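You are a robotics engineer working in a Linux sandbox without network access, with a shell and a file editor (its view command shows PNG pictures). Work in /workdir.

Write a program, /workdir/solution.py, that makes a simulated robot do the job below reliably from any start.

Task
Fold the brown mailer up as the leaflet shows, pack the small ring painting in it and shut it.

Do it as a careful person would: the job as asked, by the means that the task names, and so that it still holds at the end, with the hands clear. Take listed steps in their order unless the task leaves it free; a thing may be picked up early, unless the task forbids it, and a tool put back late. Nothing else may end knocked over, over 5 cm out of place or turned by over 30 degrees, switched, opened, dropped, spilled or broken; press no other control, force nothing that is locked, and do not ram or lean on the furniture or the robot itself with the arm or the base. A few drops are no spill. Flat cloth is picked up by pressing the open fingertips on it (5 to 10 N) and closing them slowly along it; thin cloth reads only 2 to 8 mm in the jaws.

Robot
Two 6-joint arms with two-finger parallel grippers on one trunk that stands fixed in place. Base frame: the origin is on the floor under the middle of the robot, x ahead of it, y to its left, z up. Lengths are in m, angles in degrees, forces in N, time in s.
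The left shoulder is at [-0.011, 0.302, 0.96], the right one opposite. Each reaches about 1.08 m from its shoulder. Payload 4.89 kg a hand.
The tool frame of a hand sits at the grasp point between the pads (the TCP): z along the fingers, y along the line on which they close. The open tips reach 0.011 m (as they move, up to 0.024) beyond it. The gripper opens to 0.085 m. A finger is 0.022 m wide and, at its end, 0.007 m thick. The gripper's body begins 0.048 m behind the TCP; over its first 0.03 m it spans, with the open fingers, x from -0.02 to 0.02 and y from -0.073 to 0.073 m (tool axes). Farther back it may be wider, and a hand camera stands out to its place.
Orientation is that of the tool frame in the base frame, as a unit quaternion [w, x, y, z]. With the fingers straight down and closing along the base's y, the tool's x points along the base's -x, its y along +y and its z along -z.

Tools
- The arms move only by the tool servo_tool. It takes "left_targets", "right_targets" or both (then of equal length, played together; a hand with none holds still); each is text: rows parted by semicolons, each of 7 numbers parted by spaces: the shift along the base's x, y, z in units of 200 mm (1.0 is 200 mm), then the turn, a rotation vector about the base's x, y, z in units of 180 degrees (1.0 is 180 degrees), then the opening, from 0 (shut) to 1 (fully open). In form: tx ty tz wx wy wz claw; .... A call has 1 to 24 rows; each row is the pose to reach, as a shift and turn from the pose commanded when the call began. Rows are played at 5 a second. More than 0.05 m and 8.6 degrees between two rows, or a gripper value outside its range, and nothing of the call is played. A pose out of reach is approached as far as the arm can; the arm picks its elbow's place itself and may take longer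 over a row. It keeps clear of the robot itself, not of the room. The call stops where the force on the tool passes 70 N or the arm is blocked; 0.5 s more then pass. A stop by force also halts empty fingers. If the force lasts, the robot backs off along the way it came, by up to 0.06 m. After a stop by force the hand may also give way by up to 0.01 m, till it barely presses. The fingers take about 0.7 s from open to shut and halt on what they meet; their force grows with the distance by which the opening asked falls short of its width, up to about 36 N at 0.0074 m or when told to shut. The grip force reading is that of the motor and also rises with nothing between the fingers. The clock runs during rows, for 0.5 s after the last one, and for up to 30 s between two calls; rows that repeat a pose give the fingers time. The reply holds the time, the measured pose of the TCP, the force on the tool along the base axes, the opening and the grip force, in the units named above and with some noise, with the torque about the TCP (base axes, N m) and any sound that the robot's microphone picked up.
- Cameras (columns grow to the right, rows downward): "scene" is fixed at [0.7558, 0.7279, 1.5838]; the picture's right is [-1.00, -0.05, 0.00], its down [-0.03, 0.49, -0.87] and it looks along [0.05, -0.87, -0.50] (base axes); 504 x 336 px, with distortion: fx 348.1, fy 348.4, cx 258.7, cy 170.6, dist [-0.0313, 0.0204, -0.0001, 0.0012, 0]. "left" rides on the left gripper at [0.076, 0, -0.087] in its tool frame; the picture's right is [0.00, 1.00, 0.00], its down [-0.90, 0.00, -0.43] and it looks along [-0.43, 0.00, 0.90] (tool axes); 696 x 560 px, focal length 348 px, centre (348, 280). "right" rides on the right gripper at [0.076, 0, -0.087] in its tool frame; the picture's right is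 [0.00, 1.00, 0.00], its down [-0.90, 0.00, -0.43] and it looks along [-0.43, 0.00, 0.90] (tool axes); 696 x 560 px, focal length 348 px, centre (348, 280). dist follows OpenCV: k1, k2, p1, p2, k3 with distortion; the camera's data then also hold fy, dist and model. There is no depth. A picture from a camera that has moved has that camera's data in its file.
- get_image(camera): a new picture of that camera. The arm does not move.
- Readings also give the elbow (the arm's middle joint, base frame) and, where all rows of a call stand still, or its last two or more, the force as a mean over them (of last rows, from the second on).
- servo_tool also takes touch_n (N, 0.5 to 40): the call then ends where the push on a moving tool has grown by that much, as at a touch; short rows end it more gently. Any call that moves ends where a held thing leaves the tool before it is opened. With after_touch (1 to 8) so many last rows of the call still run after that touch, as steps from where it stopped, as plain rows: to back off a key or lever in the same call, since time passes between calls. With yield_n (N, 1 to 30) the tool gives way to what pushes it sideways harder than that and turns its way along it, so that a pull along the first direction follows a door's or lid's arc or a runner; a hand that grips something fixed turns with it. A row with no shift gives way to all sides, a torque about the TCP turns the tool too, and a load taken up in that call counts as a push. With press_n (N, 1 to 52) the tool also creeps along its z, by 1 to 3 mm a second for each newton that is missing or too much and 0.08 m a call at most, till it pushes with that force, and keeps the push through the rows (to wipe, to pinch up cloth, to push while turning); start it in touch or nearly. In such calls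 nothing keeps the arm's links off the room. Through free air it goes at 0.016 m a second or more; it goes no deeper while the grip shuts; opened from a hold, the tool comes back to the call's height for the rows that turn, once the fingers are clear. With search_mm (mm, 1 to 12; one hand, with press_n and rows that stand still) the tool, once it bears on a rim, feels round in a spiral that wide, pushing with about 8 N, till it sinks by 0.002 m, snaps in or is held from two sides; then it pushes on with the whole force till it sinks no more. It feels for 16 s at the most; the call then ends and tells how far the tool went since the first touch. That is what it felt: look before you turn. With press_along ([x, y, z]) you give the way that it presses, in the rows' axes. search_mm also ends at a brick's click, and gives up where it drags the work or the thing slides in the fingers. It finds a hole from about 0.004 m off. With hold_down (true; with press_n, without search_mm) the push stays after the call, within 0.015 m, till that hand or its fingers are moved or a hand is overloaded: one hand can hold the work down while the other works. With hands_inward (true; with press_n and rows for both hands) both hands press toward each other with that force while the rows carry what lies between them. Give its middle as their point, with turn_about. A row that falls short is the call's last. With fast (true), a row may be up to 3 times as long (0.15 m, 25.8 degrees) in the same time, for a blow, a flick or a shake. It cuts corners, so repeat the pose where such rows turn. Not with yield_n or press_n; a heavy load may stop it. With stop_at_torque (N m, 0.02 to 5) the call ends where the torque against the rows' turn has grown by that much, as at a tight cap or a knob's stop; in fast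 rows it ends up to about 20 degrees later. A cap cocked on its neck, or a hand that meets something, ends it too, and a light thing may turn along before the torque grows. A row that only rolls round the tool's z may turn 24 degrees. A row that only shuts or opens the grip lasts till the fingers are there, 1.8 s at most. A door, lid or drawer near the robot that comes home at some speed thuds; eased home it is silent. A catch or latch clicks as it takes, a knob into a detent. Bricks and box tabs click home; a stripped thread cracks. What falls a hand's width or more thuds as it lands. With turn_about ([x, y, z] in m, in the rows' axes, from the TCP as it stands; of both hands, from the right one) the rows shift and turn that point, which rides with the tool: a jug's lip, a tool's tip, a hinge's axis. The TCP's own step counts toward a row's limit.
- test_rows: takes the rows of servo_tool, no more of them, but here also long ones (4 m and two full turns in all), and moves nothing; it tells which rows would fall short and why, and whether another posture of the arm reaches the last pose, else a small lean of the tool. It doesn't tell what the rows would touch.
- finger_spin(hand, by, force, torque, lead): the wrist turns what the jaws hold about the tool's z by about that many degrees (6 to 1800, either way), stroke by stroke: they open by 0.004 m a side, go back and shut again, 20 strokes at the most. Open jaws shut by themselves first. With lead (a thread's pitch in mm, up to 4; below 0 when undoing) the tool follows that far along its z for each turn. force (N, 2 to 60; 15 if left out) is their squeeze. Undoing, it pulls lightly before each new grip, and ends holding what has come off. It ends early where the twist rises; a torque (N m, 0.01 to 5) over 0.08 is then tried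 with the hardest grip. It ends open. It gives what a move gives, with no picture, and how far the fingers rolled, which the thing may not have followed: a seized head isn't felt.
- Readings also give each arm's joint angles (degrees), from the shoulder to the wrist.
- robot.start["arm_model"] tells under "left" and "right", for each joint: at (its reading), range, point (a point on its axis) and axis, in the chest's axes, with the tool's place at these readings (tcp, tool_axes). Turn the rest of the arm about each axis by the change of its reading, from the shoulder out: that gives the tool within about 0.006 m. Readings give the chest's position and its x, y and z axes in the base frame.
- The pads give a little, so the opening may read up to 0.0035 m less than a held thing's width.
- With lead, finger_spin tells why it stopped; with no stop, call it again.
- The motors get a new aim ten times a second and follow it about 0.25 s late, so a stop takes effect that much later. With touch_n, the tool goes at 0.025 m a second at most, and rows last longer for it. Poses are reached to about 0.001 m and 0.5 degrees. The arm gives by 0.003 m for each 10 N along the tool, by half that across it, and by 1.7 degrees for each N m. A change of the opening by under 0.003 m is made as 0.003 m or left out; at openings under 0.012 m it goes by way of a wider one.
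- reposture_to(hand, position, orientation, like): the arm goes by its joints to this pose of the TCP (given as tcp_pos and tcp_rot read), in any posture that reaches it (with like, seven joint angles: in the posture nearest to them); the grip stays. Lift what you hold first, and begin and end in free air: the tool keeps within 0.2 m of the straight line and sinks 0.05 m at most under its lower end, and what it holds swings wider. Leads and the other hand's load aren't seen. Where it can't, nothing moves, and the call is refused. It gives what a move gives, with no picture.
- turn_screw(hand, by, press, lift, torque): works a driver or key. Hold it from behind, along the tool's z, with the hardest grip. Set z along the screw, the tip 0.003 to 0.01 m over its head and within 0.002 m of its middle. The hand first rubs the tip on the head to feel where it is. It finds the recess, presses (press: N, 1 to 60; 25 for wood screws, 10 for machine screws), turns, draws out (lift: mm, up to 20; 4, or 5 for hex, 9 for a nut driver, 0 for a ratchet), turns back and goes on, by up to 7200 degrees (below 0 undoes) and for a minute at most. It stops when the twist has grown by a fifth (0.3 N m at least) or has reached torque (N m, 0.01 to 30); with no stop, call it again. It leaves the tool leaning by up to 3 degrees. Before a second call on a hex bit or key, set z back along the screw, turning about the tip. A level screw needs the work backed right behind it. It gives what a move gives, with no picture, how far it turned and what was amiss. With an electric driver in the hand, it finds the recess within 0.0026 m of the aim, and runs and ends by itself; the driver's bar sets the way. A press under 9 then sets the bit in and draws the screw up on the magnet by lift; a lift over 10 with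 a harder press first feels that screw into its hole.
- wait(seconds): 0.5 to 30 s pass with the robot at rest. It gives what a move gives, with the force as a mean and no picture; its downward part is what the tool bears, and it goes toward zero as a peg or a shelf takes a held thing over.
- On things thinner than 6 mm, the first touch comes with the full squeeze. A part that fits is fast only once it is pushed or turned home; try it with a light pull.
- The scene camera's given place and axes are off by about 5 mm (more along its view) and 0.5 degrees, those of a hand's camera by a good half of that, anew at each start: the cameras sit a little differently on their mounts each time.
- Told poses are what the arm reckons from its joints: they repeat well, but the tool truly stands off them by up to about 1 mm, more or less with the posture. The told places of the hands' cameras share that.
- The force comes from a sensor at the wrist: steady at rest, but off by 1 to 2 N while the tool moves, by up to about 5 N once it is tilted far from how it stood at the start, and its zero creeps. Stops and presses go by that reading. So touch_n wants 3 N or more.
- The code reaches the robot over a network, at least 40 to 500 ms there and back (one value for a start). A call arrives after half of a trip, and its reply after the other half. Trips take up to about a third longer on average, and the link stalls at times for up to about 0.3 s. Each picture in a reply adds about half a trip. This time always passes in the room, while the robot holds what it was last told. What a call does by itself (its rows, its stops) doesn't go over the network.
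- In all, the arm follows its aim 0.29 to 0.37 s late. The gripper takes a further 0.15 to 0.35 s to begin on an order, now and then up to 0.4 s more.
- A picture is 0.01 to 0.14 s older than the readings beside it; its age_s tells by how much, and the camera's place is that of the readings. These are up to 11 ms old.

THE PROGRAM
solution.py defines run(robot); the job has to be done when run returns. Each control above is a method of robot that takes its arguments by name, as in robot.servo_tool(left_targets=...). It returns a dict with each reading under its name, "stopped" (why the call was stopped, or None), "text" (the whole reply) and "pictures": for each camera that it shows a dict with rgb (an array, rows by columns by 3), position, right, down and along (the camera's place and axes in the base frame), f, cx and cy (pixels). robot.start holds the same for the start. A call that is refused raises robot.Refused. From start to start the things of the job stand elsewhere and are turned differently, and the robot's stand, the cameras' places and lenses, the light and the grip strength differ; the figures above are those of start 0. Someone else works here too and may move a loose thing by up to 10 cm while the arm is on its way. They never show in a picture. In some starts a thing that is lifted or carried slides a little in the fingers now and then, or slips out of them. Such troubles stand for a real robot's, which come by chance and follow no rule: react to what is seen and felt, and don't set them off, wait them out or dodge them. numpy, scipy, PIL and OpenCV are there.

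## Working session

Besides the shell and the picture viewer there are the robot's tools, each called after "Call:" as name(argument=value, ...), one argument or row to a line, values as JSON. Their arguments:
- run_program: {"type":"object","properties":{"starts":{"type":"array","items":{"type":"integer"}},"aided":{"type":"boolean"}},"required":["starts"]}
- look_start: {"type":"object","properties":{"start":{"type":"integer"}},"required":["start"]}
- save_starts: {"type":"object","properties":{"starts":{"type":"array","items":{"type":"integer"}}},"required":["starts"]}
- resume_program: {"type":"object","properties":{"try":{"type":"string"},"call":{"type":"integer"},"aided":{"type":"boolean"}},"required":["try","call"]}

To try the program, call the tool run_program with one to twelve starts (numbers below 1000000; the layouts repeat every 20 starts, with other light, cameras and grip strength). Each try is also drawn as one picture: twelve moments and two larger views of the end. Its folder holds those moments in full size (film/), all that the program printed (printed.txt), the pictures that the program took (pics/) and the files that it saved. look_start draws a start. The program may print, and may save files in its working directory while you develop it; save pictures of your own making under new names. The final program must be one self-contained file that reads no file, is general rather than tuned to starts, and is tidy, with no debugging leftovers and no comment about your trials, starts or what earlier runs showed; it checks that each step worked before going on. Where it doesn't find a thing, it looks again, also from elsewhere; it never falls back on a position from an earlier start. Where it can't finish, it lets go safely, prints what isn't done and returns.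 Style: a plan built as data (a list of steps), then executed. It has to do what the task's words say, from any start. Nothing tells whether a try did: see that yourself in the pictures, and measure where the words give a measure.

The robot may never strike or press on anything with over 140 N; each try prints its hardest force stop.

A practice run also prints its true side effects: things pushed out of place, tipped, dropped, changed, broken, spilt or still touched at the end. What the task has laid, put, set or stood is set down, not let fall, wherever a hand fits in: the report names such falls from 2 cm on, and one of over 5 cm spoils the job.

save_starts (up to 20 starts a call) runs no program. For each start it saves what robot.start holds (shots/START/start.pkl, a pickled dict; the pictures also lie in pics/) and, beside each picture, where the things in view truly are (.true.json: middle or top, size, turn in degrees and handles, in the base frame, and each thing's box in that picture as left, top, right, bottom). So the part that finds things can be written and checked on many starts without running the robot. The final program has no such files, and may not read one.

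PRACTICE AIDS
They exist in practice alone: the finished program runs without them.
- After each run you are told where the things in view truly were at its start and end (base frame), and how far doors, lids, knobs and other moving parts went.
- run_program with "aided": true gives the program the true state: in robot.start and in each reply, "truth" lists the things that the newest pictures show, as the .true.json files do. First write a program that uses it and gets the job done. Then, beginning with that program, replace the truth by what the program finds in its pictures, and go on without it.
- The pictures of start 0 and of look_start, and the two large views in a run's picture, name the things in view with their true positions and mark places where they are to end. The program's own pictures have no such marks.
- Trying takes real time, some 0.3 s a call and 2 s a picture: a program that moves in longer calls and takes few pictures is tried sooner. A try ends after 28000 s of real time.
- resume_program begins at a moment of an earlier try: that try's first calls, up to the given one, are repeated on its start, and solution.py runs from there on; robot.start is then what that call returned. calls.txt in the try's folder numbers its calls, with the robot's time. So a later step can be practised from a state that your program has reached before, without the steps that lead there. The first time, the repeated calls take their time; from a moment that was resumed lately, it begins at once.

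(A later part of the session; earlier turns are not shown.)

```bash
cd /workdir && ls && wc -l src/*.py && cat src/10_geo.py src/20_rig.py src/30_model.py
```

```text
__pycache__
base0.py
coll.py
devlib.py
edge0.py
edges.json
exp
fake.py
geo.py
lib.py
mk.sh
mont.py
old
ov.py
pics
py
runs
shots
solution.py
src
start0
v
   96 src/10_geo.py
  295 src/20_rig.py
   87 src/30_model.py
  347 src/40_sight.py
  161 src/50_poses.py
   57 src/60_job.py
  253 src/70_moving.py
  182 src/80_skills.py
   76 src/90_plan.py
 1554 total
import itertools
from collections import namedtuple

import cv2
import numpy as np
from scipy import ndimage, optimize
from scipy.spatial import distance
from scipy.spatial.transform import Rotation

# ---------------------------------------------------------------- geometry

UP = np.array([0.0, 0.0, 1.0])
MM = 0.001


class Trouble(Exception):
    """A step did not work and cannot be put right."""


def unit(v):
    v = np.asarray(v, float)
    return v / np.linalg.norm(v)


def cosd(angle):
    return np.cos(np.radians(angle))


def sind(angle):
    return np.sin(np.radians(angle))


def wrap(angle):
    return (angle + 180.0) % 360.0 - 180.0


def heading(angle):
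    return np.array([cosd(angle), sind(angle), 0.0])


def bearing(v):
    return np.degrees(np.arctan2(v[1], v[0]))


def turning(axis, angle):
    """Rotation matrix for `angle` degrees about the unit vector `axis`."""
    x, y, z = axis
    k = np.array([[0, -z, y], [z, 0, -x], [-y, x, 0]])
    return np.eye(3) + sind(angle) * k + (1 - cosd(angle)) * k @ k


def cross(a, b):
    return np.array([a[1] * b[2] - a[2] * b[1], a[2] * b[0] - a[0] * b[2], a[0] * b[1] - a[1] * b[0]])


def angle_about(axis, a, b):
    """The turn (degrees) about the unit vector `axis` that takes `a` toward `b`."""
    return np.degrees(np.arctan2(axis @ cross(a, b), a @ b - (a @ axis) * (b @ axis)))


def rotvec(matrix):
    return Rotation.from_matrix(matrix).as_rotvec()


def from_rotvec(vector):
    return Rotation.from_rotvec(vector).as_matrix()


def tool_axes(fingers, camera_side):
    """Tool orientation from the way the fingers point and the side the camera is on."""
    z = unit(fingers)
    x = unit(camera_side - z * (camera_side @ z))
    return np.column_stack([x, cross(z, x), z])


class Frame:
    """A level frame on the counter; local coordinates are in mm."""

    def __init__(self, origin, yaw):
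        self.origin = np.array(origin, float)
        self.yaw = yaw
        self.axes = turning(UP, yaw)
        self.u, self.v = self.axes[:, 0], self.axes[:, 1]

    def at(self, u, v, z=0.0):
        return self.to_base([u, v, z])

    def to_base(self, points):
        return self.origin + MM * np.asarray(points, float) @ self.axes.T

    def to_local(self, points):
        return (np.asarray(points, float) - self.origin) @ self.axes / MM

    def shifted(self, u, v, turn=0.0):
        return Frame(self.at(u, v), self.yaw + turn)


# ---------------------------------------------------------------- the robot

FULL_OPEN = 85.0        # mm
PAD_HALF_WIDTH = 11.0   # mm
TIP_THICKNESS = 7.0     # mm
CAMERA_PLACE = np.array([0.076, 0.0, -0.087])
CAMERA_TILT = 25.4      # degrees between a hand camera's view and its fingers
ROW_SHIFT = 0.045       # m
ROW_TURN = 7.9          # degrees
ROWS_PER_CALL = 22
ARM_GAP = 35.0          # mm that the robot keeps between its arms
AMPLE_ROOM = 9.0        # room is counted in degrees to a joint's limit, or in half the mm to a thing

# Balls that cover an arm: (count, radius) for each link from the foot out, and (x, y, z, radius)
# in the tool's axes for the gripper behind its fingers. Radii and places are in mm.
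LINK_BALLS = [(2, 75), (2, 75), (6, 60), (2, 65), (7, 48), (2, 50), (2, 50), (3, 42)]
GRIPPER_BALLS = np.array([(0, 45, -60, 22), (0, -45, -60, 22), (0, 0, -68, 22), (48, 0, -98, 18), (78, 0, -96, 20)])
BODY_RADII = np.r_[[radius for count, radius in LINK_BALLS for _ in range(count)], GRIPPER_BALLS[:, 3]]


def tip_reach(opening):
    """How far (mm) the fingertips stand beyond the TCP at this opening (mm)."""
    return np.sqrt(57.5 ** 2 - (opening / 2 - 5.7) ** 2) - 33.0


def tip_pose(point, axes, opening=0.0):
    """The pose (TCP in m, tool axes, opening in mm) that puts the middle of the fingertips on `point`."""
    return point - MM * tip_reach(opening) * axes[:, 2], axes, opening


def finger_balls(opening):
    half, tip = opening / 2, tip_reach(opening)
    return np.array([(0, side * y, z, radius) for side in (1, -1)
                     for y, z, radius in ((half + 4, tip - 9, 12), (half + 12, tip - 34, 20))])


def moved(pose, shift):
    return pose[0] + shift, pose[1], pose[2]


def opened(pose, opening):
    return pose[0], pose[1], opening


def backed(pose, way):
    """The pose drawn back along the fingers by `way` mm."""
    return moved(pose, -MM * way * pose[1][:, 2])


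def densify(start, poses, shift=ROW_SHIFT, turn=ROW_TURN):
    """Rows that lead from `start` through `poses` in steps no longer than given."""
    rows = []
    for pose in poses:
        step, spin = pose[0] - start[0], rotvec(pose[1] @ start[1].T)
        count = int(max(1, np.ceil(np.linalg.norm(step) / shift - 1e-6),
                        np.ceil(np.degrees(np.linalg.norm(spin)) / turn - 1e-6)))
        for part in np.arange(1, count + 1) / count:
            rows.append((start[0] + part * step, from_rotvec(part * spin) @ start[1], pose[2]))
        start = pose
    return rows


class Arm:
    """Kinematics of one arm, used to choose between ways of doing a move."""

    def __init__(self, model, chest):
        self.used = [i for i, axis in enumerate(model["axis"]) if np.any(axis)]
        self.zero = np.array(model["at"])[self.used]
        self.range = np.array(model["range"])[self.used]
        self.points = np.array(model["point"])[self.used] + chest
        self.axes = np.array([unit(model["axis"][i]) for i in self.used])
        self.tcp = np.array(model["tcp"]) + chest
        self.tool = np.array(model["tool_axes"]).T
        self.base = self.points[0]

    def forward(self, joints):
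        """TCP, tool axes, and the point and axis of every joint."""
        turn, shift, points, axes = np.eye(3), np.zeros(3), [], []
        for point, axis, angle in zip(self.points, self.axes, joints - self.zero):
            points.append(turn @ point + shift)
            axes.append(turn @ axis)
            turn = turn @ turning(axis, angle)
            shift = points[-1] - turn @ point
        return turn @ self.tcp + shift, turn @ self.tool, np.array(points), np.array(axes)

    def solve(self, pose):
        """The joint angles that give the pose in the arm's present posture, or None if it is too far."""
        p, a = self.points, self.axes
        centre = p[4] + a[4] * ((p[5] - p[4]) @ a[4])
        spin = pose[1] @ self.tool.T
        wrist = pose[0] + spin @ (centre - self.tcp) - p[0]
        offset = (centre - p[0]) @ a[1] / np.hypot(wrist[0], wrist[1])
        if abs(offset) >= 1:
            return None
        across = np.sign(cross(centre - p[0], a[1])[2]) * np.degrees(np.arccos(offset))
        pan = angle_about(a[0], a[1], heading(bearing(wrist) + across))
        undo = turning(a[0], -pan)
        wrist, spin = undo @ wrist + p[0], undo @ spin
        pitch = angle_about(a[1], cross(a[1], a[5]), cross(a[1], spin @ a[5]))
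        pitched = turning(a[1], pitch)
        yaw = angle_about(a[4], a[5], pitched.T @ spin @ a[5])
        roll = angle_about(a[5], a[4], (pitched @ turning(a[4], yaw)).T @ spin @ a[4])
        upper, fore, span = (v - a[1] * (v @ a[1]) for v in
                             (p[2] - p[1], p[3] - p[2], wrist - pitched @ (centre - p[3]) - p[1]))
        bend = (span @ span - upper @ upper - fore @ fore) / (2 * np.sqrt((upper @ upper) * (fore @ fore)))
        if abs(bend) >= 1:
            return None
        bent = angle_about(a[1], upper, fore)
        elbow = np.sign(bent) * np.degrees(np.arccos(bend)) - bent
        lift = angle_about(a[1], upper + turning(a[1], elbow) @ fore, span)
        change = [pan, lift, elbow * (a[2] @ a[1]), (pitch - lift - elbow) * (a[3] @ a[1]), yaw, roll]
        middle = self.range.mean(axis=1)
        return middle + wrap(self.zero + change - middle)

    def slack(self, joints):
        """Degrees left to the nearest joint limit or to the wrist's singularity."""
        wrist = min(abs(joints[4]), 180 - abs(joints[4])) - 10
        return min((joints - self.range[:, 0]).min(), (self.range[:, 1] - joints).min(), wrist)

    def body(self, joints):
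        """Centres of the balls that cover the arm and its gripper; their radii are BODY_RADII."""
        tcp, tool, p, axes = self.forward(joints)
        elbow = p[2] + axes[2] * ((p[1] - p[2]) @ axes[2])
        chain = np.array([p[0] - 0.15 * UP, p[0], p[1], elbow, p[2], p[3], p[4], p[5], tcp - 0.1 * tool[:, 2]])
        links = [chain[i] + np.outer(np.arange(1, count + 1) / count, chain[i + 1] - chain[i])
                 for i, (count, _) in enumerate(LINK_BALLS)]
        return np.vstack(links + [tcp + MM * GRIPPER_BALLS[:, :3] @ tool.T])


class Room:
    """What the arms keep clear of. The edge's frame has u along the counter's edge and v into it."""

    def __init__(self):
        self.edge = None
        self.things = {}    # name -> points that cover it

    def gap_to_counter(self, centres, radii):
        local = self.edge.to_local(centres)
        return (np.hypot(np.minimum(local[:, 1], 0), np.maximum(local[:, 2], 0)) - radii).min()

    def gap_to_things(self, centres, radii):
        return min([(distance.cdist(centres, points).min(axis=1) / MM - radii).min()
                    for points in self.things.values()], default=np.inf)


class Hand:
    """One arm with its gripper and camera."""

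    def __init__(self, robot, name, room):
        self.robot, self.name, self.room, self.other = robot, name, room, None
        self.arm = Arm(robot.start["arm_model"][name], np.array(robot.start["chest position"]))
        self.reply = robot.start
        self.pose = self.measured(min(FULL_OPEN, self.width))
        self.load = np.empty((0, 4))    # balls that cover what is carried, as GRIPPER_BALLS
        self.sounds = ""
        self.mount, self.brown = np.zeros(6), None  # the camera's error, and the tint of card in it

    def read(self, key):
        return self.reply[f"{self.name}_{key}"]

    def measured(self, opening):
        w, x, y, z = self.read("tcp_rot")
        return np.array(self.read("tcp_pos")), Rotation.from_quat([x, y, z, w]).as_matrix(), opening

    @property
    def width(self):
        return self.read("gripper_width") / MM

    @property
    def tip(self):
        place, axes, _ = self.measured(0)
        return place + MM * tip_reach(self.width) * axes[:, 2]

    @property
    def joints(self):
        return np.array(self.read("joint angles"))[self.arm.used]

    @property
    def force(self):
        return np.array(self.reply.get(f"{self.name}_mean force", self.read("ft_force")))

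    def play(self, rows, **options):
        """Play rows, in as many calls as they need; tell why they stopped early, if they did."""
        while rows:
            chunk, rows = rows[:ROWS_PER_CALL], rows[ROWS_PER_CALL:]
            text = ";".join(
                " ".join(f"{x:.5f}" for x in (*(p - self.pose[0]) / 0.2,
                                              *rotvec(axes @ self.pose[1].T) / np.pi, opening / FULL_OPEN))
                for p, axes, opening in chunk)
            self.reply = self.robot.servo_tool(**{f"{self.name}_targets": text}, **options)
            self.sounds += f" {self.reply.get('heard', '')}"
            short = [f"{key}: {value}" for key, value in self.reply.items() if "out of reach" in key]
            why = self.reply["stopped"] or (short[0] if short else None)
            self.pose = self.measured(chunk[-1][2]) if why or "press_n" in options else chunk[-1]
            if why and "left the tool" in why and not len(self.load):
                # Card that pried the fingers apart has sprung free: nothing was lost.
                row = int(why.split("row")[1].split()[0])
                rows = densify(self.pose, chunk[row - 1:row]) + chunk[row:] + rows
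            elif why:
                return why
        return None

    def move(self, *poses, shift=ROW_SHIFT, settle=0):
        """Go through the poses on straight lines; the move has to run to its end."""
        rows = densify(self.pose, poses, shift)
        why = self.play(rows + rows[-1:] * settle)
        if why:
            raise Trouble(f"the {self.name} hand was stopped ({why})")

    def touch(self, pose, force):
        """Move toward the pose until the tool meets something; tell whether it did."""
        return self.play(densify(self.pose, [pose]), touch_n=force) is not None

    def approach(self, pose):
        """Go to the pose, giving up at the first touch."""
        if self.touch(pose, 9):
            raise Trouble(f"the {self.name} hand met something on its way")

    def grip(self, opening):
        """Open or shut the fingers where they are."""
        self.play([opened(self.pose, opening)] * 3)

    def press(self, force, *poses, hold=False):
        """Push down with this force, where the hand is or along the poses."""
        rows = densify(self.pose, poses, shift=0.009) or [self.pose] * 6
        self.play(rows, press_n=force, press_along=[0, 0, -1], hold_down=hold)

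    def rise(self, height):
        """Go straight up by `height` mm from a press, and take the aim from where the tool then is."""
        self.move(moved(self.pose, UP * height * MM), settle=1)
        self.pose = self.measured(self.pose[2])

    def room_at(self, poses, beside=None, in_air=False):
        """The least room that the poses leave, with the other arm at the joint angles `beside`, if given.

        In the air the fingers and their load count too, and so do the things on the counter.
        """
        room, last = np.inf, None
        other = None if beside is None else self.other.arm.body(beside)
        for pose in poses:
            joints = self.arm.solve(pose)
            if joints is None or (last is not None and np.abs(joints - last).max() > 150):
                return -np.inf
            centres, radii, last = self.arm.body(joints), BODY_RADII, joints
            gap = np.inf
            if other is not None:
                gap = (distance.cdist(centres, other) / MM - radii[:, None] - radii).min() - ARM_GAP
            if in_air:
                balls = np.vstack([finger_balls(pose[2]), self.load])
                centres = np.vstack([centres, pose[0] + MM * balls[:, :3] @ pose[1].T])
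                radii = np.r_[radii, balls[:, 3]]
                gap = min(gap, self.room.gap_to_things(centres[12:], radii[12:]))
            gap = min(gap, self.room.gap_to_counter(centres[4:], radii[4:]))
            room = min(room, self.arm.slack(joints), gap / 2)
        return room

    def swing(self, start, goal):
        """Rows along the straight line to `goal`, the wrist turning the way its joints allow."""
        first, last = self.arm.solve(start), self.arm.solve(goal)
        if first is None or last is None:
            return densify(start, [goal])
        count = int(np.abs(last - first).max() // 30) + 1
        return densify(start, [(start[0] + part * (goal[0] - start[0]),
                                self.arm.forward(first + part * (last - first))[1], goal[2])
                               for part in np.arange(1, count) / count] + [goal])

    def route(self, goal):
        """The shortest rows to `goal` through free air that leave ample room, or None if there are none."""
        def room(rows):
            return self.room_at(rows, self.other.joints, in_air=True)

        if self.room_at([goal], self.other.joints) < 0:
            return None
        ends = min(AMPLE_ROOM, room([self.pose]), room([goal])) - 1
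        detours = [MM * (up * UP - out * self.room.edge.v) for out, up in
                   ((0, 0), (0, 70), (0, 150), (0, 240), (110, 0), (110, 130), (220, 60), (220, 240))]
        best, most = None, min(0, ends)
        for first, last in sorted(itertools.product(detours, detours), key=lambda pair: np.abs(pair).sum()):
            start, end = moved(self.pose, first), moved(goal, last)
            rows = densify(self.pose, [start] * int(first.any())) + self.swing(start, end)
            rows += densify(end, [goal] * int(last.any()))
            left = room(densify(self.pose, rows, shift=0.025))
            if left > most:
                best, most = rows, left
            if most >= ends and best:
                break
        return best

    def travel(self, goal, *then, settle=0):
        """Go to `goal` through free air, and on through the poses `then`."""
        rows = self.route(goal)
        if rows is None:
            raise Trouble(f"the {self.name} arm finds no way to where it is needed")
        self.move(*rows, *then, settle=settle)

# ---------------------------------------------------------------- the mailer

# The flat blank in mm: u runs along the base, v toward the lid. Side +1 lies at +u, side -1 at -u.
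CARD = 3.0
BASE_U, BASE_V, WALL = 93.2, 61.5, 53.0
LID_U, LID_HINGE_V, FLAP_HINGE_V = 82.0, 114.5, 234.0
BLANK_MIDDLE = np.array([0.0, 58.0, 0.0])


def mirrored(half):
    return half + [(-u, v) for u, v in reversed(half)]


def make_panels():
    """name -> (parent, point on the hinge, hinge axis, outline); a positive angle folds inward."""
    notch = [(10.5 * cosd(a), -114.5 + 10.5 * sind(a)) for a in (0, 30, 60, 85)]
    flap_corner = [(56 + 22 * cosd(a), 259.3 + 22 * sind(a)) for a in (0, 22, 45, 68, 90)]
    panels = {
        "base": (None, None, None, mirrored([(BASE_U, -BASE_V), (BASE_U, BASE_V)])),
        "front": ("base", (0, -BASE_V), (-1, 0), mirrored(notch[::-1] + [(90, -114.5), (90, -BASE_V)])),
        "back": ("base", (0, BASE_V), (1, 0), mirrored([(90, BASE_V), (90, LID_HINGE_V)])),
        "lid": ("back", (0, LID_HINGE_V), (1, 0), mirrored([(LID_U, LID_HINGE_V), (LID_U, FLAP_HINGE_V)])),
        "flap": ("lid", (0, FLAP_HINGE_V), (1, 0), mirrored([(78, FLAP_HINGE_V)] + flap_corner)),
    }
    ear = [(90, 64.3), (144, 64.3), (147.8, 68.5), (147.8, 96.8), (123.5, 110.3), (90, 112.4)]
    sides = {
        "front ear": ("front", 90, [(u, -v) for u, v in reversed(ear)]),
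        "back ear": ("back", 90, ear),
        "outer": ("base", BASE_U, [(BASE_U, -63.3), (146.2, -63.3), (146.2, 63.3), (BASE_U, 63.3)]),
        "top": ("outer", 146.2, [(146.2, -59), (153.1, -58.7), (153.1, 58.7), (146.2, 59)]),
        "inner": ("top", 153.1, [(153.1, -58.7), (205, -55.8), (205, 55.8), (153.1, 58.7)]),
        "wing": ("lid", LID_U, [(LID_U, 117.5), (90, 119), (101, 127.5), (112, 141), (126.7, 167.5),
                                (126.7, 212), (LID_U, 228)]),
    }
    for side in (1, -1):
        for name, (parent, hinge_u, outline) in sides.items():
            parent = (parent, side) if parent in sides else parent
            panels[name, side] = (parent, (side * hinge_u, 0), (0, -side),
                                  [(side * u, v) for u, v in outline][::side])
    return panels


PANELS = make_panels()


def fold(angles):
    """name -> (rotation, shift) that takes flat coordinates (z from the underside) to folded ones."""
    placed = {"base": (np.eye(3), np.zeros(3))}
    for name, (parent, point, axis, _) in PANELS.items():
        if parent is not None:
            turn, shift = placed[parent]
            pivot, own = np.array([*point, CARD / 2]), turning([*axis, 0], angles.get(name, 0.0))
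            placed[name] = turn @ own, turn @ (pivot - own @ pivot) + shift
    return placed



def cover(outline, step):
    """Points inside and round a polygon, about `step` apart."""
    corners = np.array(outline, np.float32)
    grid = itertools.product(*[np.arange(low + step / 2, high, step)
                               for low, high in zip(corners.min(axis=0), corners.max(axis=0))])
    inside = [p for p in grid if cv2.pointPolygonTest(corners, (float(p[0]), float(p[1])), False) > 0]
    return np.vstack([np.reshape(inside, (-1, 2)), along_outline(outline, step)[0]])


def along_outline(outline, step):
    """Points round a polygon, about `step` apart, and the way the outline runs at each."""
    points, ways = [], []
    for a, b in zip(np.array(outline), np.roll(outline, -1, axis=0)):
        count = int(np.ceil(np.linalg.norm(b - a) / step))
        points += [a + (b - a) * (i + 0.5) / count for i in range(count)]
        ways += [unit(b - a)] * count
    return np.array(points), np.array(ways)


def at_height(points, height):
    return np.c_[points, np.full(len(points), height)]


CARD_COVER = {name: at_height(cover(panel[3], 16), CARD / 2) for name, panel in PANELS.items()}


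def card_points(folds):
    """Points that cover the mailer, in its own frame."""
    return np.vstack([CARD_COVER[name] @ turn.T + shift for name, (turn, shift) in fold(folds).items()])
```

```bash
cd /workdir && cat src/40_sight.py
```

```text
# ---------------------------------------------------------------- sight

PAINTING_LENGTH, PAINTING_HEIGHT, PAINTING_THICKNESS = 127.0, 89.0, 17.0
HOLDER_SEAT = 11.5      # mm from the counter to the lower edge of the painting in its holder


class View:
    """One picture of a hand's camera. `hand.mount` corrects the camera's told place (mm) and axes (degrees)."""

    def __init__(self, picture, hand):
        self.told_place = np.array(picture["position"])
        self.told_axes = np.column_stack([picture["right"], picture["down"], picture["along"]])
        self.focal, self.centre, self.hand = picture["f"], np.array([picture["cx"], picture["cy"]]) - 0.5, hand
        rgb = cv2.GaussianBlur(picture["rgb"].astype(np.float32), (0, 0), 0.7) + 3
        self.tint = cv2.GaussianBlur(np.log(rgb[..., 0] / rgb[..., 2]), (0, 0), 0.7)
        self.light = rgb.mean(axis=2)
        self.seen = self.beside_robot(hand)
        self.light /= np.percentile(self.light[self.seen], 93)

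    def camera(self):
        mount = self.hand.mount
        return (self.told_place + MM * self.told_axes @ mount[:3],
                self.told_axes @ from_rotvec(np.radians(mount[3:])))

    def project(self, points):
        place, axes = self.camera()
        local = (points - place) @ axes
        return self.centre + self.focal * local[:, :2] / np.maximum(local[:, 2:], 0.01)

    def on_level(self, pixels, height):
        """Where the rays through these pixels meet a level plane; rays that miss it end far away."""
        place, axes = self.camera()
        rays = at_height((pixels - self.centre) / self.focal, 1.0) @ axes.T
        return place + rays * (height - place[2]) / np.minimum(rays[:, 2:], -0.05)

    def beside_robot(self, hand):
        """The part of the picture that neither the hand's own fingers nor the other arm hide."""
        hidden = np.zeros(self.light.shape, np.uint8)
        place, axes, _ = hand.measured(0)
        half, tip = hand.width / 2, tip_reach(hand.width)
        blocks = [((-19, 19), (-24, 24), (-65, -53))]
        for side in (1, -1):
            blocks += [((-11, 11), side * np.array([half, half + 8]), (tip - 20, tip)),
                       ((-11, 11), side * np.array([half, half + 13]), (tip - 46, tip - 20)),
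                       ((-16, 16), side * np.array([0.8 * half, half + 30]), (-65, tip - 46)),
                       ((-19, 19), side * np.array([0.55 * half, half + 30]), (-65, tip - 58))]
        for block in blocks:
            corners = self.project(place + MM * np.array(list(itertools.product(*block))) @ axes.T)
            cv2.fillConvexPoly(hidden, cv2.convexHull(corners.astype(np.int32)), 1)
        other = hand.other
        place, axes, _ = other.measured(0)
        fingers = finger_balls(other.width)
        centres = np.vstack([other.arm.body(other.joints), place + MM * fingers[:, :3] @ axes.T])
        depths = (centres - self.told_place) @ self.told_axes[:, 2] / MM
        for pixel, depth, radius in zip(self.project(centres), depths, np.r_[BODY_RADII, fingers[:, 3]]):
            if depth > 1.5 * radius:
                cv2.circle(hidden, tuple(int(x) for x in pixel), int(1.2 * self.focal * radius / depth), 1, -1)
        return cv2.dilate(hidden, np.ones((17, 17), np.uint8)) == 0

    def over_counter(self, edge):
        rows, columns = np.indices(self.light.shape)
        ground = self.on_level(np.c_[columns.ravel(), rows.ravel()], edge.origin[2])
        return (edge.to_local(ground)[:, 1] > 2).reshape(self.light.shape)


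def sample(image, pixels):
    """The image's values at these pixels; zero outside it."""
    pixels = np.asarray(pixels)
    return ndimage.map_coordinates(image, [pixels[..., 1], pixels[..., 0]], output=np.float32, order=1)


def soft(value, threshold, width):
    """-1 well below the threshold, 1 well above it."""
    return np.clip((value - threshold) / width, -1, 1)


def card_tint(view):
    """How brown the card is in this camera: the browner of the two kinds of bright pixels."""
    tints = view.tint[view.seen & (view.light > 0.45)]
    split = np.percentile(tints, [50, 99]).mean()
    for _ in range(10):
        brown = np.median(tints[tints > split])
        split = (brown + np.median(tints[tints <= split])) / 2
    return brown


def card_evidence(view, edge):
    """1 where the picture shows card, -1 where it shows something else, 0 where it shows nothing."""
    brown = soft(view.tint, view.hand.brown - 0.19, 0.07)
    lit = np.minimum(brown, soft(view.light, 0.36, 0.06))
    return view.seen * (lit if edge is None else np.where(view.over_counter(edge), brown, lit))


def painting_evidence(view, edge):
    """The same for the painting, the darkest thing on the counter. Its wooden holder hides part of it."""
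    dark = -soft(view.light, 0.37, 0.05)
    return view.seen * np.where(view.over_counter(edge), dark, np.minimum(dark, 0)) * (view.tint < view.hand.brown - 0.1)


def counter_evidence(view):
    """The same for the counter's pale top."""
    return view.seen * np.minimum(-soft(view.tint, view.hand.brown - 0.19, 0.07), soft(view.light, 0.62, 0.06))


def find_edges(view, evidence, pixels, normals, reach):
    """How far along each outward normal the thing's edge lies; NaN where the picture shows none."""
    steps = np.arange(-reach - 4, reach + 4.1, 0.5)
    lines = pixels[:, None] + steps[:, None] * normals[:, None]
    drop = np.r_[np.ones(8), 0, -np.ones(8)] / 8
    score = ndimage.correlate1d(sample(evidence, lines), drop)[:, 8:-8] - 0.2 * np.abs(steps[8:-8]) / reach
    best = score.argmax(axis=1)
    slope = np.abs(np.gradient(sample(view.light, lines), axis=1))
    near = best[:, None] + np.arange(3, 14)
    weights = np.take_along_axis(slope, near, axis=1) ** 3 + 1e-12
    return np.where(score.max(axis=1) > 1.15, (weights * steps[near]).sum(axis=1) / weights.sum(axis=1), np.nan)


class Shape:
    """A thing made of flat parts. A state (mm, degrees) holds x, y, z, yaw and the angles that `arrange` uses."""

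    def __init__(self, outlines, thickness, arrange):
        self.arrange, self.faces, self.rims = arrange, {}, {}
        for name, outline in outlines.items():
            below, above = at_height(outline, 0.0), at_height(outline, thickness)
            walls = [np.array([below[i - 1], below[i], above[i], above[i - 1]]) for i in range(len(outline))]
            self.faces[name] = [below, above] + (walls if thickness > CARD else [])
            points, ways = zip(*[along_outline(face, 5) for face in self.faces[name]])
            self.rims[name] = np.vstack(points), np.vstack(ways)

    def placed(self, state):
        frame = frame_of(state)
        return {name: (MM * frame.axes @ turn, frame.to_base(shift))
                for name, (turn, shift) in self.arrange(state).items()}

    def rim(self, state):
        """Points along all edges of the shape, and for each a point a little farther along its edge."""
        parts = [(*self.rims[name], turn, shift) for name, (turn, shift) in self.placed(state).items()]
        return (np.vstack([points @ turn.T + shift for points, _, turn, shift in parts]),
                np.vstack([(points + ways) @ turn.T + shift for points, ways, turn, shift in parts]))

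    def mask(self, view, state, scale=1.0):
        faces = [face @ turn.T + shift for name, (turn, shift) in self.placed(state).items()
                 for face in self.faces[name]]
        pixels = np.clip((view.project(np.vstack(faces)) + 0.5) * scale - 0.5, -2e4, 2e4)
        mask = np.zeros([int(size * scale) for size in view.light.shape], np.uint8)
        for polygon in np.split((16 * pixels).astype(np.int32), np.cumsum([len(face) for face in faces])[:-1]):
            cv2.fillPoly(mask, [polygon], 1, shift=4)
        return mask

    def silhouette(self, view, state):
        """Which points of the rim bound the shape in the picture, their pixels and their outward normals."""
        pixels, ahead = (view.project(points) for points in self.rim(state))
        ways = ahead - pixels
        lengths = np.linalg.norm(ways, axis=1, keepdims=True)
        normals = ways[:, ::-1] * [1, -1] / np.maximum(lengths, 1e-9)
        mask = self.mask(view, state, 3)
        free = [np.max([sample(mask, 3 * (pixels + side * way * normals) + 1) for way in (0.9, 3, 6)], axis=0) < 0.5
                for side in (1, -1)]
        normals *= np.where(free[0], 1, -1)[:, None]
        shown = sample(view.seen.astype(np.uint8), pixels + 4 * normals) > 0.9
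        chosen = np.flatnonzero((free[0] != free[1]) & shown & (lengths[:, 0] > 0.25))
        return chosen, pixels[chosen], normals[chosen]

    def match(self, view, evidence, guesses, keys):
        """The state, near the best of the guesses, that covers most of the evidence."""
        half, quarter = (cv2.resize(evidence.astype(np.float32), None, fx=scale, fy=scale,
                                    interpolation=cv2.INTER_AREA) for scale in (0.5, 0.25))

        def score(state):
            return float((half * self.mask(view, state, 0.5)).sum())

        def slide(state):
            covered = cv2.matchTemplate(np.pad(quarter, 30), self.mask(view, state, 0.25).astype(np.float32),
                                        cv2.TM_CCORR)
            middle = self.rim(state)[0].mean(axis=0)
            pixel = view.project(middle[None]) + 4 * (np.array(cv2.minMaxLoc(covered)[3]) - 30)
            shift = (view.on_level(pixel, middle[2])[0] - middle) / MM
            return {**state, "x": state["x"] + shift[0], "y": state["y"] + shift[1]}

        def climb(state):
            best = score(state)
            for step in (16, 8, 4):
                gained = True
                while gained:
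                    gained = False
                    for key, way in itertools.product(keys, (step, -step)):
                        trial = {**state, key: state[key] + (way / 2 if key == "yaw" else way)}
                        value = score(trial)
                        if value > best:
                            state, best, gained = trial, value, True
            return state

        return max(map(climb, sorted(map(slide, guesses), key=score)[-4:]), key=score)

    def fit(self, shown, state, spreads, mount=None, reaches=(10, 5, 3, 3)):
        """Move the state's values named in `spreads` till the silhouette lies on the edges in the pictures.

        `shown` holds pairs of a view and its evidence. A camera's `mount`, if given, is corrected too.
        Returns the state and the share of the silhouette that lies on an edge.
        """
        keys = list(spreads)
        start = np.r_[[state[key] for key in keys], [] if mount is None else np.zeros(6)]
        spread = np.r_[list(spreads.values()), [] if mount is None else [3, 3, 3, 0.3, 0.3, 0.3]]

        def at(values):
            if mount is not None:
                mount[:] = values[len(keys):]
            return {**state, **dict(zip(keys, values))}

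        def misses(values):
            points = self.rim(at(values))[0]
            return np.concatenate([((view.project(points[chosen]) - goals) * normals).sum(axis=1)
                                   for view, chosen, goals, normals in found])

        values = start if mount is None else np.r_[start[:len(keys)], mount]
        for reach in reaches:
            found, count = [], 0
            for view, evidence in shown:
                chosen, pixels, normals = self.silhouette(view, at(values))
                offsets = find_edges(view, evidence, pixels, normals, reach)
                good, count = np.isfinite(offsets), count + len(chosen)
                found.append((view, chosen[good], (pixels + offsets[:, None] * normals)[good], normals[good]))
            miss = misses(values)
            slopes = np.array([(misses(values + 0.1 * nudge) - miss) / 0.1 for nudge in np.eye(len(values))]).T
            change = np.zeros(len(values))
            for _ in range(8):
                weighted = slopes.T / (1 + ((miss + slopes @ change) / (0.25 * reach)) ** 2)
                change = -np.linalg.solve(weighted @ slopes + np.diag(spread ** -2.0),
                                          weighted @ miss + (values - start) / spread ** 2)
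            values = values + change
        share = (np.abs(misses(values)) < 1.5).sum() / max(count, 40 * len(shown))
        return at(values), share


def frame_of(state):
    return Frame(MM * np.array([state["x"], state["y"], state["z"]]), state["yaw"])


def state_of(frame, angles):
    return {**dict(zip("xyz", frame.origin / MM)), "yaw": frame.yaw, **angles}


def lean_painting(state):
    """The painting stands on the frame's u axis, `lean` degrees from lying flat toward +v."""
    turn = turning([1, 0, 0], state["lean"])
    return {"painting": (turn, turn @ [0, 0, -PAINTING_THICKNESS / 2])}


MAILER = Shape({name: panel[3] for name, panel in PANELS.items()}, CARD, fold)
PAINTING = Shape({"painting": mirrored([(PAINTING_LENGTH / 2, 0), (PAINTING_LENGTH / 2, PAINTING_HEIGHT)])},
                 PAINTING_THICKNESS, lean_painting)


def blobs(evidence, opening=5):
    """The pixels of each connected patch of evidence, the largest first."""
    patches = cv2.morphologyEx((evidence > 0).astype(np.uint8), cv2.MORPH_OPEN, np.ones((opening, opening)))
    count, labels, stats, _ = cv2.connectedComponentsWithStats(patches)
    return [np.argwhere(labels == label)[:, ::-1]
            for label in sorted(range(1, count), key=lambda label: -stats[label, cv2.CC_STAT_AREA])[:4]]


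def guesses_on(view, pixels, state, middle, yaws):
    """States at these yaws that put the shape's point `middle` (in its own frame) on the middle of a patch."""
    spot = np.median(view.on_level(pixels, MM * (state["z"] + middle[2])), axis=0) / MM
    return [{**state, "yaw": yaw, **dict(zip("xy", spot - turning(UP, yaw) @ middle))} for yaw in yaws]


def find_blank(view):
    """The flat blank on a counter of unknown height, and the share of its outline that fits."""
    evidence = card_evidence(view, None)
    guesses = [guess for pixels in blobs(evidence)[:1] for drop in range(250, 650, 50)
               for guess in guesses_on(view, pixels, {"z": view.told_place[2] / MM - drop},
                                       BLANK_MIDDLE, range(0, 360, 15))]
    if not guesses:
        return None, 0.0
    state = MAILER.match(view, evidence, guesses, ("x", "y", "z", "yaw"))
    return MAILER.fit([(view, evidence)], state, dict(x=50, y=50, z=50, yaw=20), reaches=(14, 10, 5, 3, 3))


def find_painting(views, edge):
    """The painting standing in its holder, and the share of its outline that fits."""
    shown = [(view, painting_evidence(view, edge)) for view in views]
    standing = {"z": edge.origin[2] / MM + HOLDER_SEAT, "lean": 90.0}
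    found = [(None, 0.0)]
    for view, evidence in shown:
        for pixels in blobs(evidence * view.over_counter(edge)):
            if 300 < len(pixels) < 60000:
                guesses = guesses_on(view, pixels, standing, UP * PAINTING_HEIGHT / 2, range(0, 180, 15))
                state = PAINTING.match(view, evidence, guesses, ("x", "y", "yaw"))
                found.append(PAINTING.fit(shown, state, dict(x=20, y=20, yaw=15)))
    return max(found, key=lambda pair: pair[1])


def find_counter_edge(views, height, foot, rough=None):
    """The frame of the counter's front edge (near a `rough` one), its origin across from `foot`; or None."""
    points = []
    for view in views:
        evidence = counter_evidence(view)
        rise = np.dstack(np.gradient(cv2.GaussianBlur(evidence.astype(np.float32), (0, 0), 3))[::-1])
        top = (evidence > 0).astype(np.uint8)
        pixels = np.argwhere(top > cv2.erode(top, np.ones((3, 3))))[::2, ::-1]
        normals = -rise[pixels[:, 1], pixels[:, 0]]
        normals /= np.linalg.norm(normals, axis=1, keepdims=True) + 1e-9
        beyond = sample(view.light, pixels + 22 * normals)
        offsets = find_edges(view, evidence, pixels, normals, 2)
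        good = np.isfinite(offsets) & (beyond > 0) & (beyond < 0.4)
        points += list(view.on_level((pixels + offsets[:, None] * normals)[good], height))
    points = np.array([(p - foot)[:2] / MM for p in points if rough is None or abs(rough.to_local(p)[1]) < 50])
    if len(points) < 60:
        return None
    votes = [(np.histogram(points @ heading(way)[:2], bins=np.arange(0, 1500, 8))[0], way) for way in range(360)]
    counts, way = max(votes, key=lambda vote: vote[0].max())
    inward, depth = heading(way)[:2], 8 * counts.argmax() + 4
    for band in (10, 5, 3, 2):
        near = points[np.abs(points @ inward - depth) < band]
        if len(near) < 40:
            return None
        normal = np.linalg.svd(near - near.mean(axis=0), full_matrices=False)[2][1]
        inward = normal * np.sign(normal @ inward)
        depth = near.mean(axis=0) @ inward
    return Frame([*(foot[:2] + MM * depth * inward), height], bearing(inward) - 90)


class Ground:
    """A map of the counter's top that tells where other things lie."""

    CELL = 10.0     # mm
    CORNER = np.array([-700.0, 0.0])

    def __init__(self, edge, views, blank):
        """A shadow or a tall thing hides a cell in some views only, so the views vote."""
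        self.edge = edge
        cells = np.moveaxis(np.indices((190, 55)), 0, -1) * self.CELL + self.CORNER
        places = edge.to_base(at_height(cells.reshape(-1, 2), 0.0))
        votes = np.zeros(len(places))
        for view in views:
            free = 1 - cv2.dilate(MAILER.mask(view, blank), np.ones((15, 15), np.uint8))
            votes += sample(cv2.blur(counter_evidence(view), (7, 7)) * free, view.project(places))
        taken = (votes.reshape(cells.shape[:2]) < -0.1) & (cells[..., 1] > 15)
        self.gaps = self.CELL * (ndimage.distance_transform_edt(~ndimage.binary_opening(taken, np.ones((3, 3)))) - 0.5)

    def gap(self, points):
        """The least distance (mm) from these points, seen from above, to anything else on the counter."""
        cells = (self.edge.to_local(points)[:, :2] - self.CORNER) / self.CELL
        return ndimage.map_coordinates(self.gaps, cells.T, order=1, mode="nearest").min()
```

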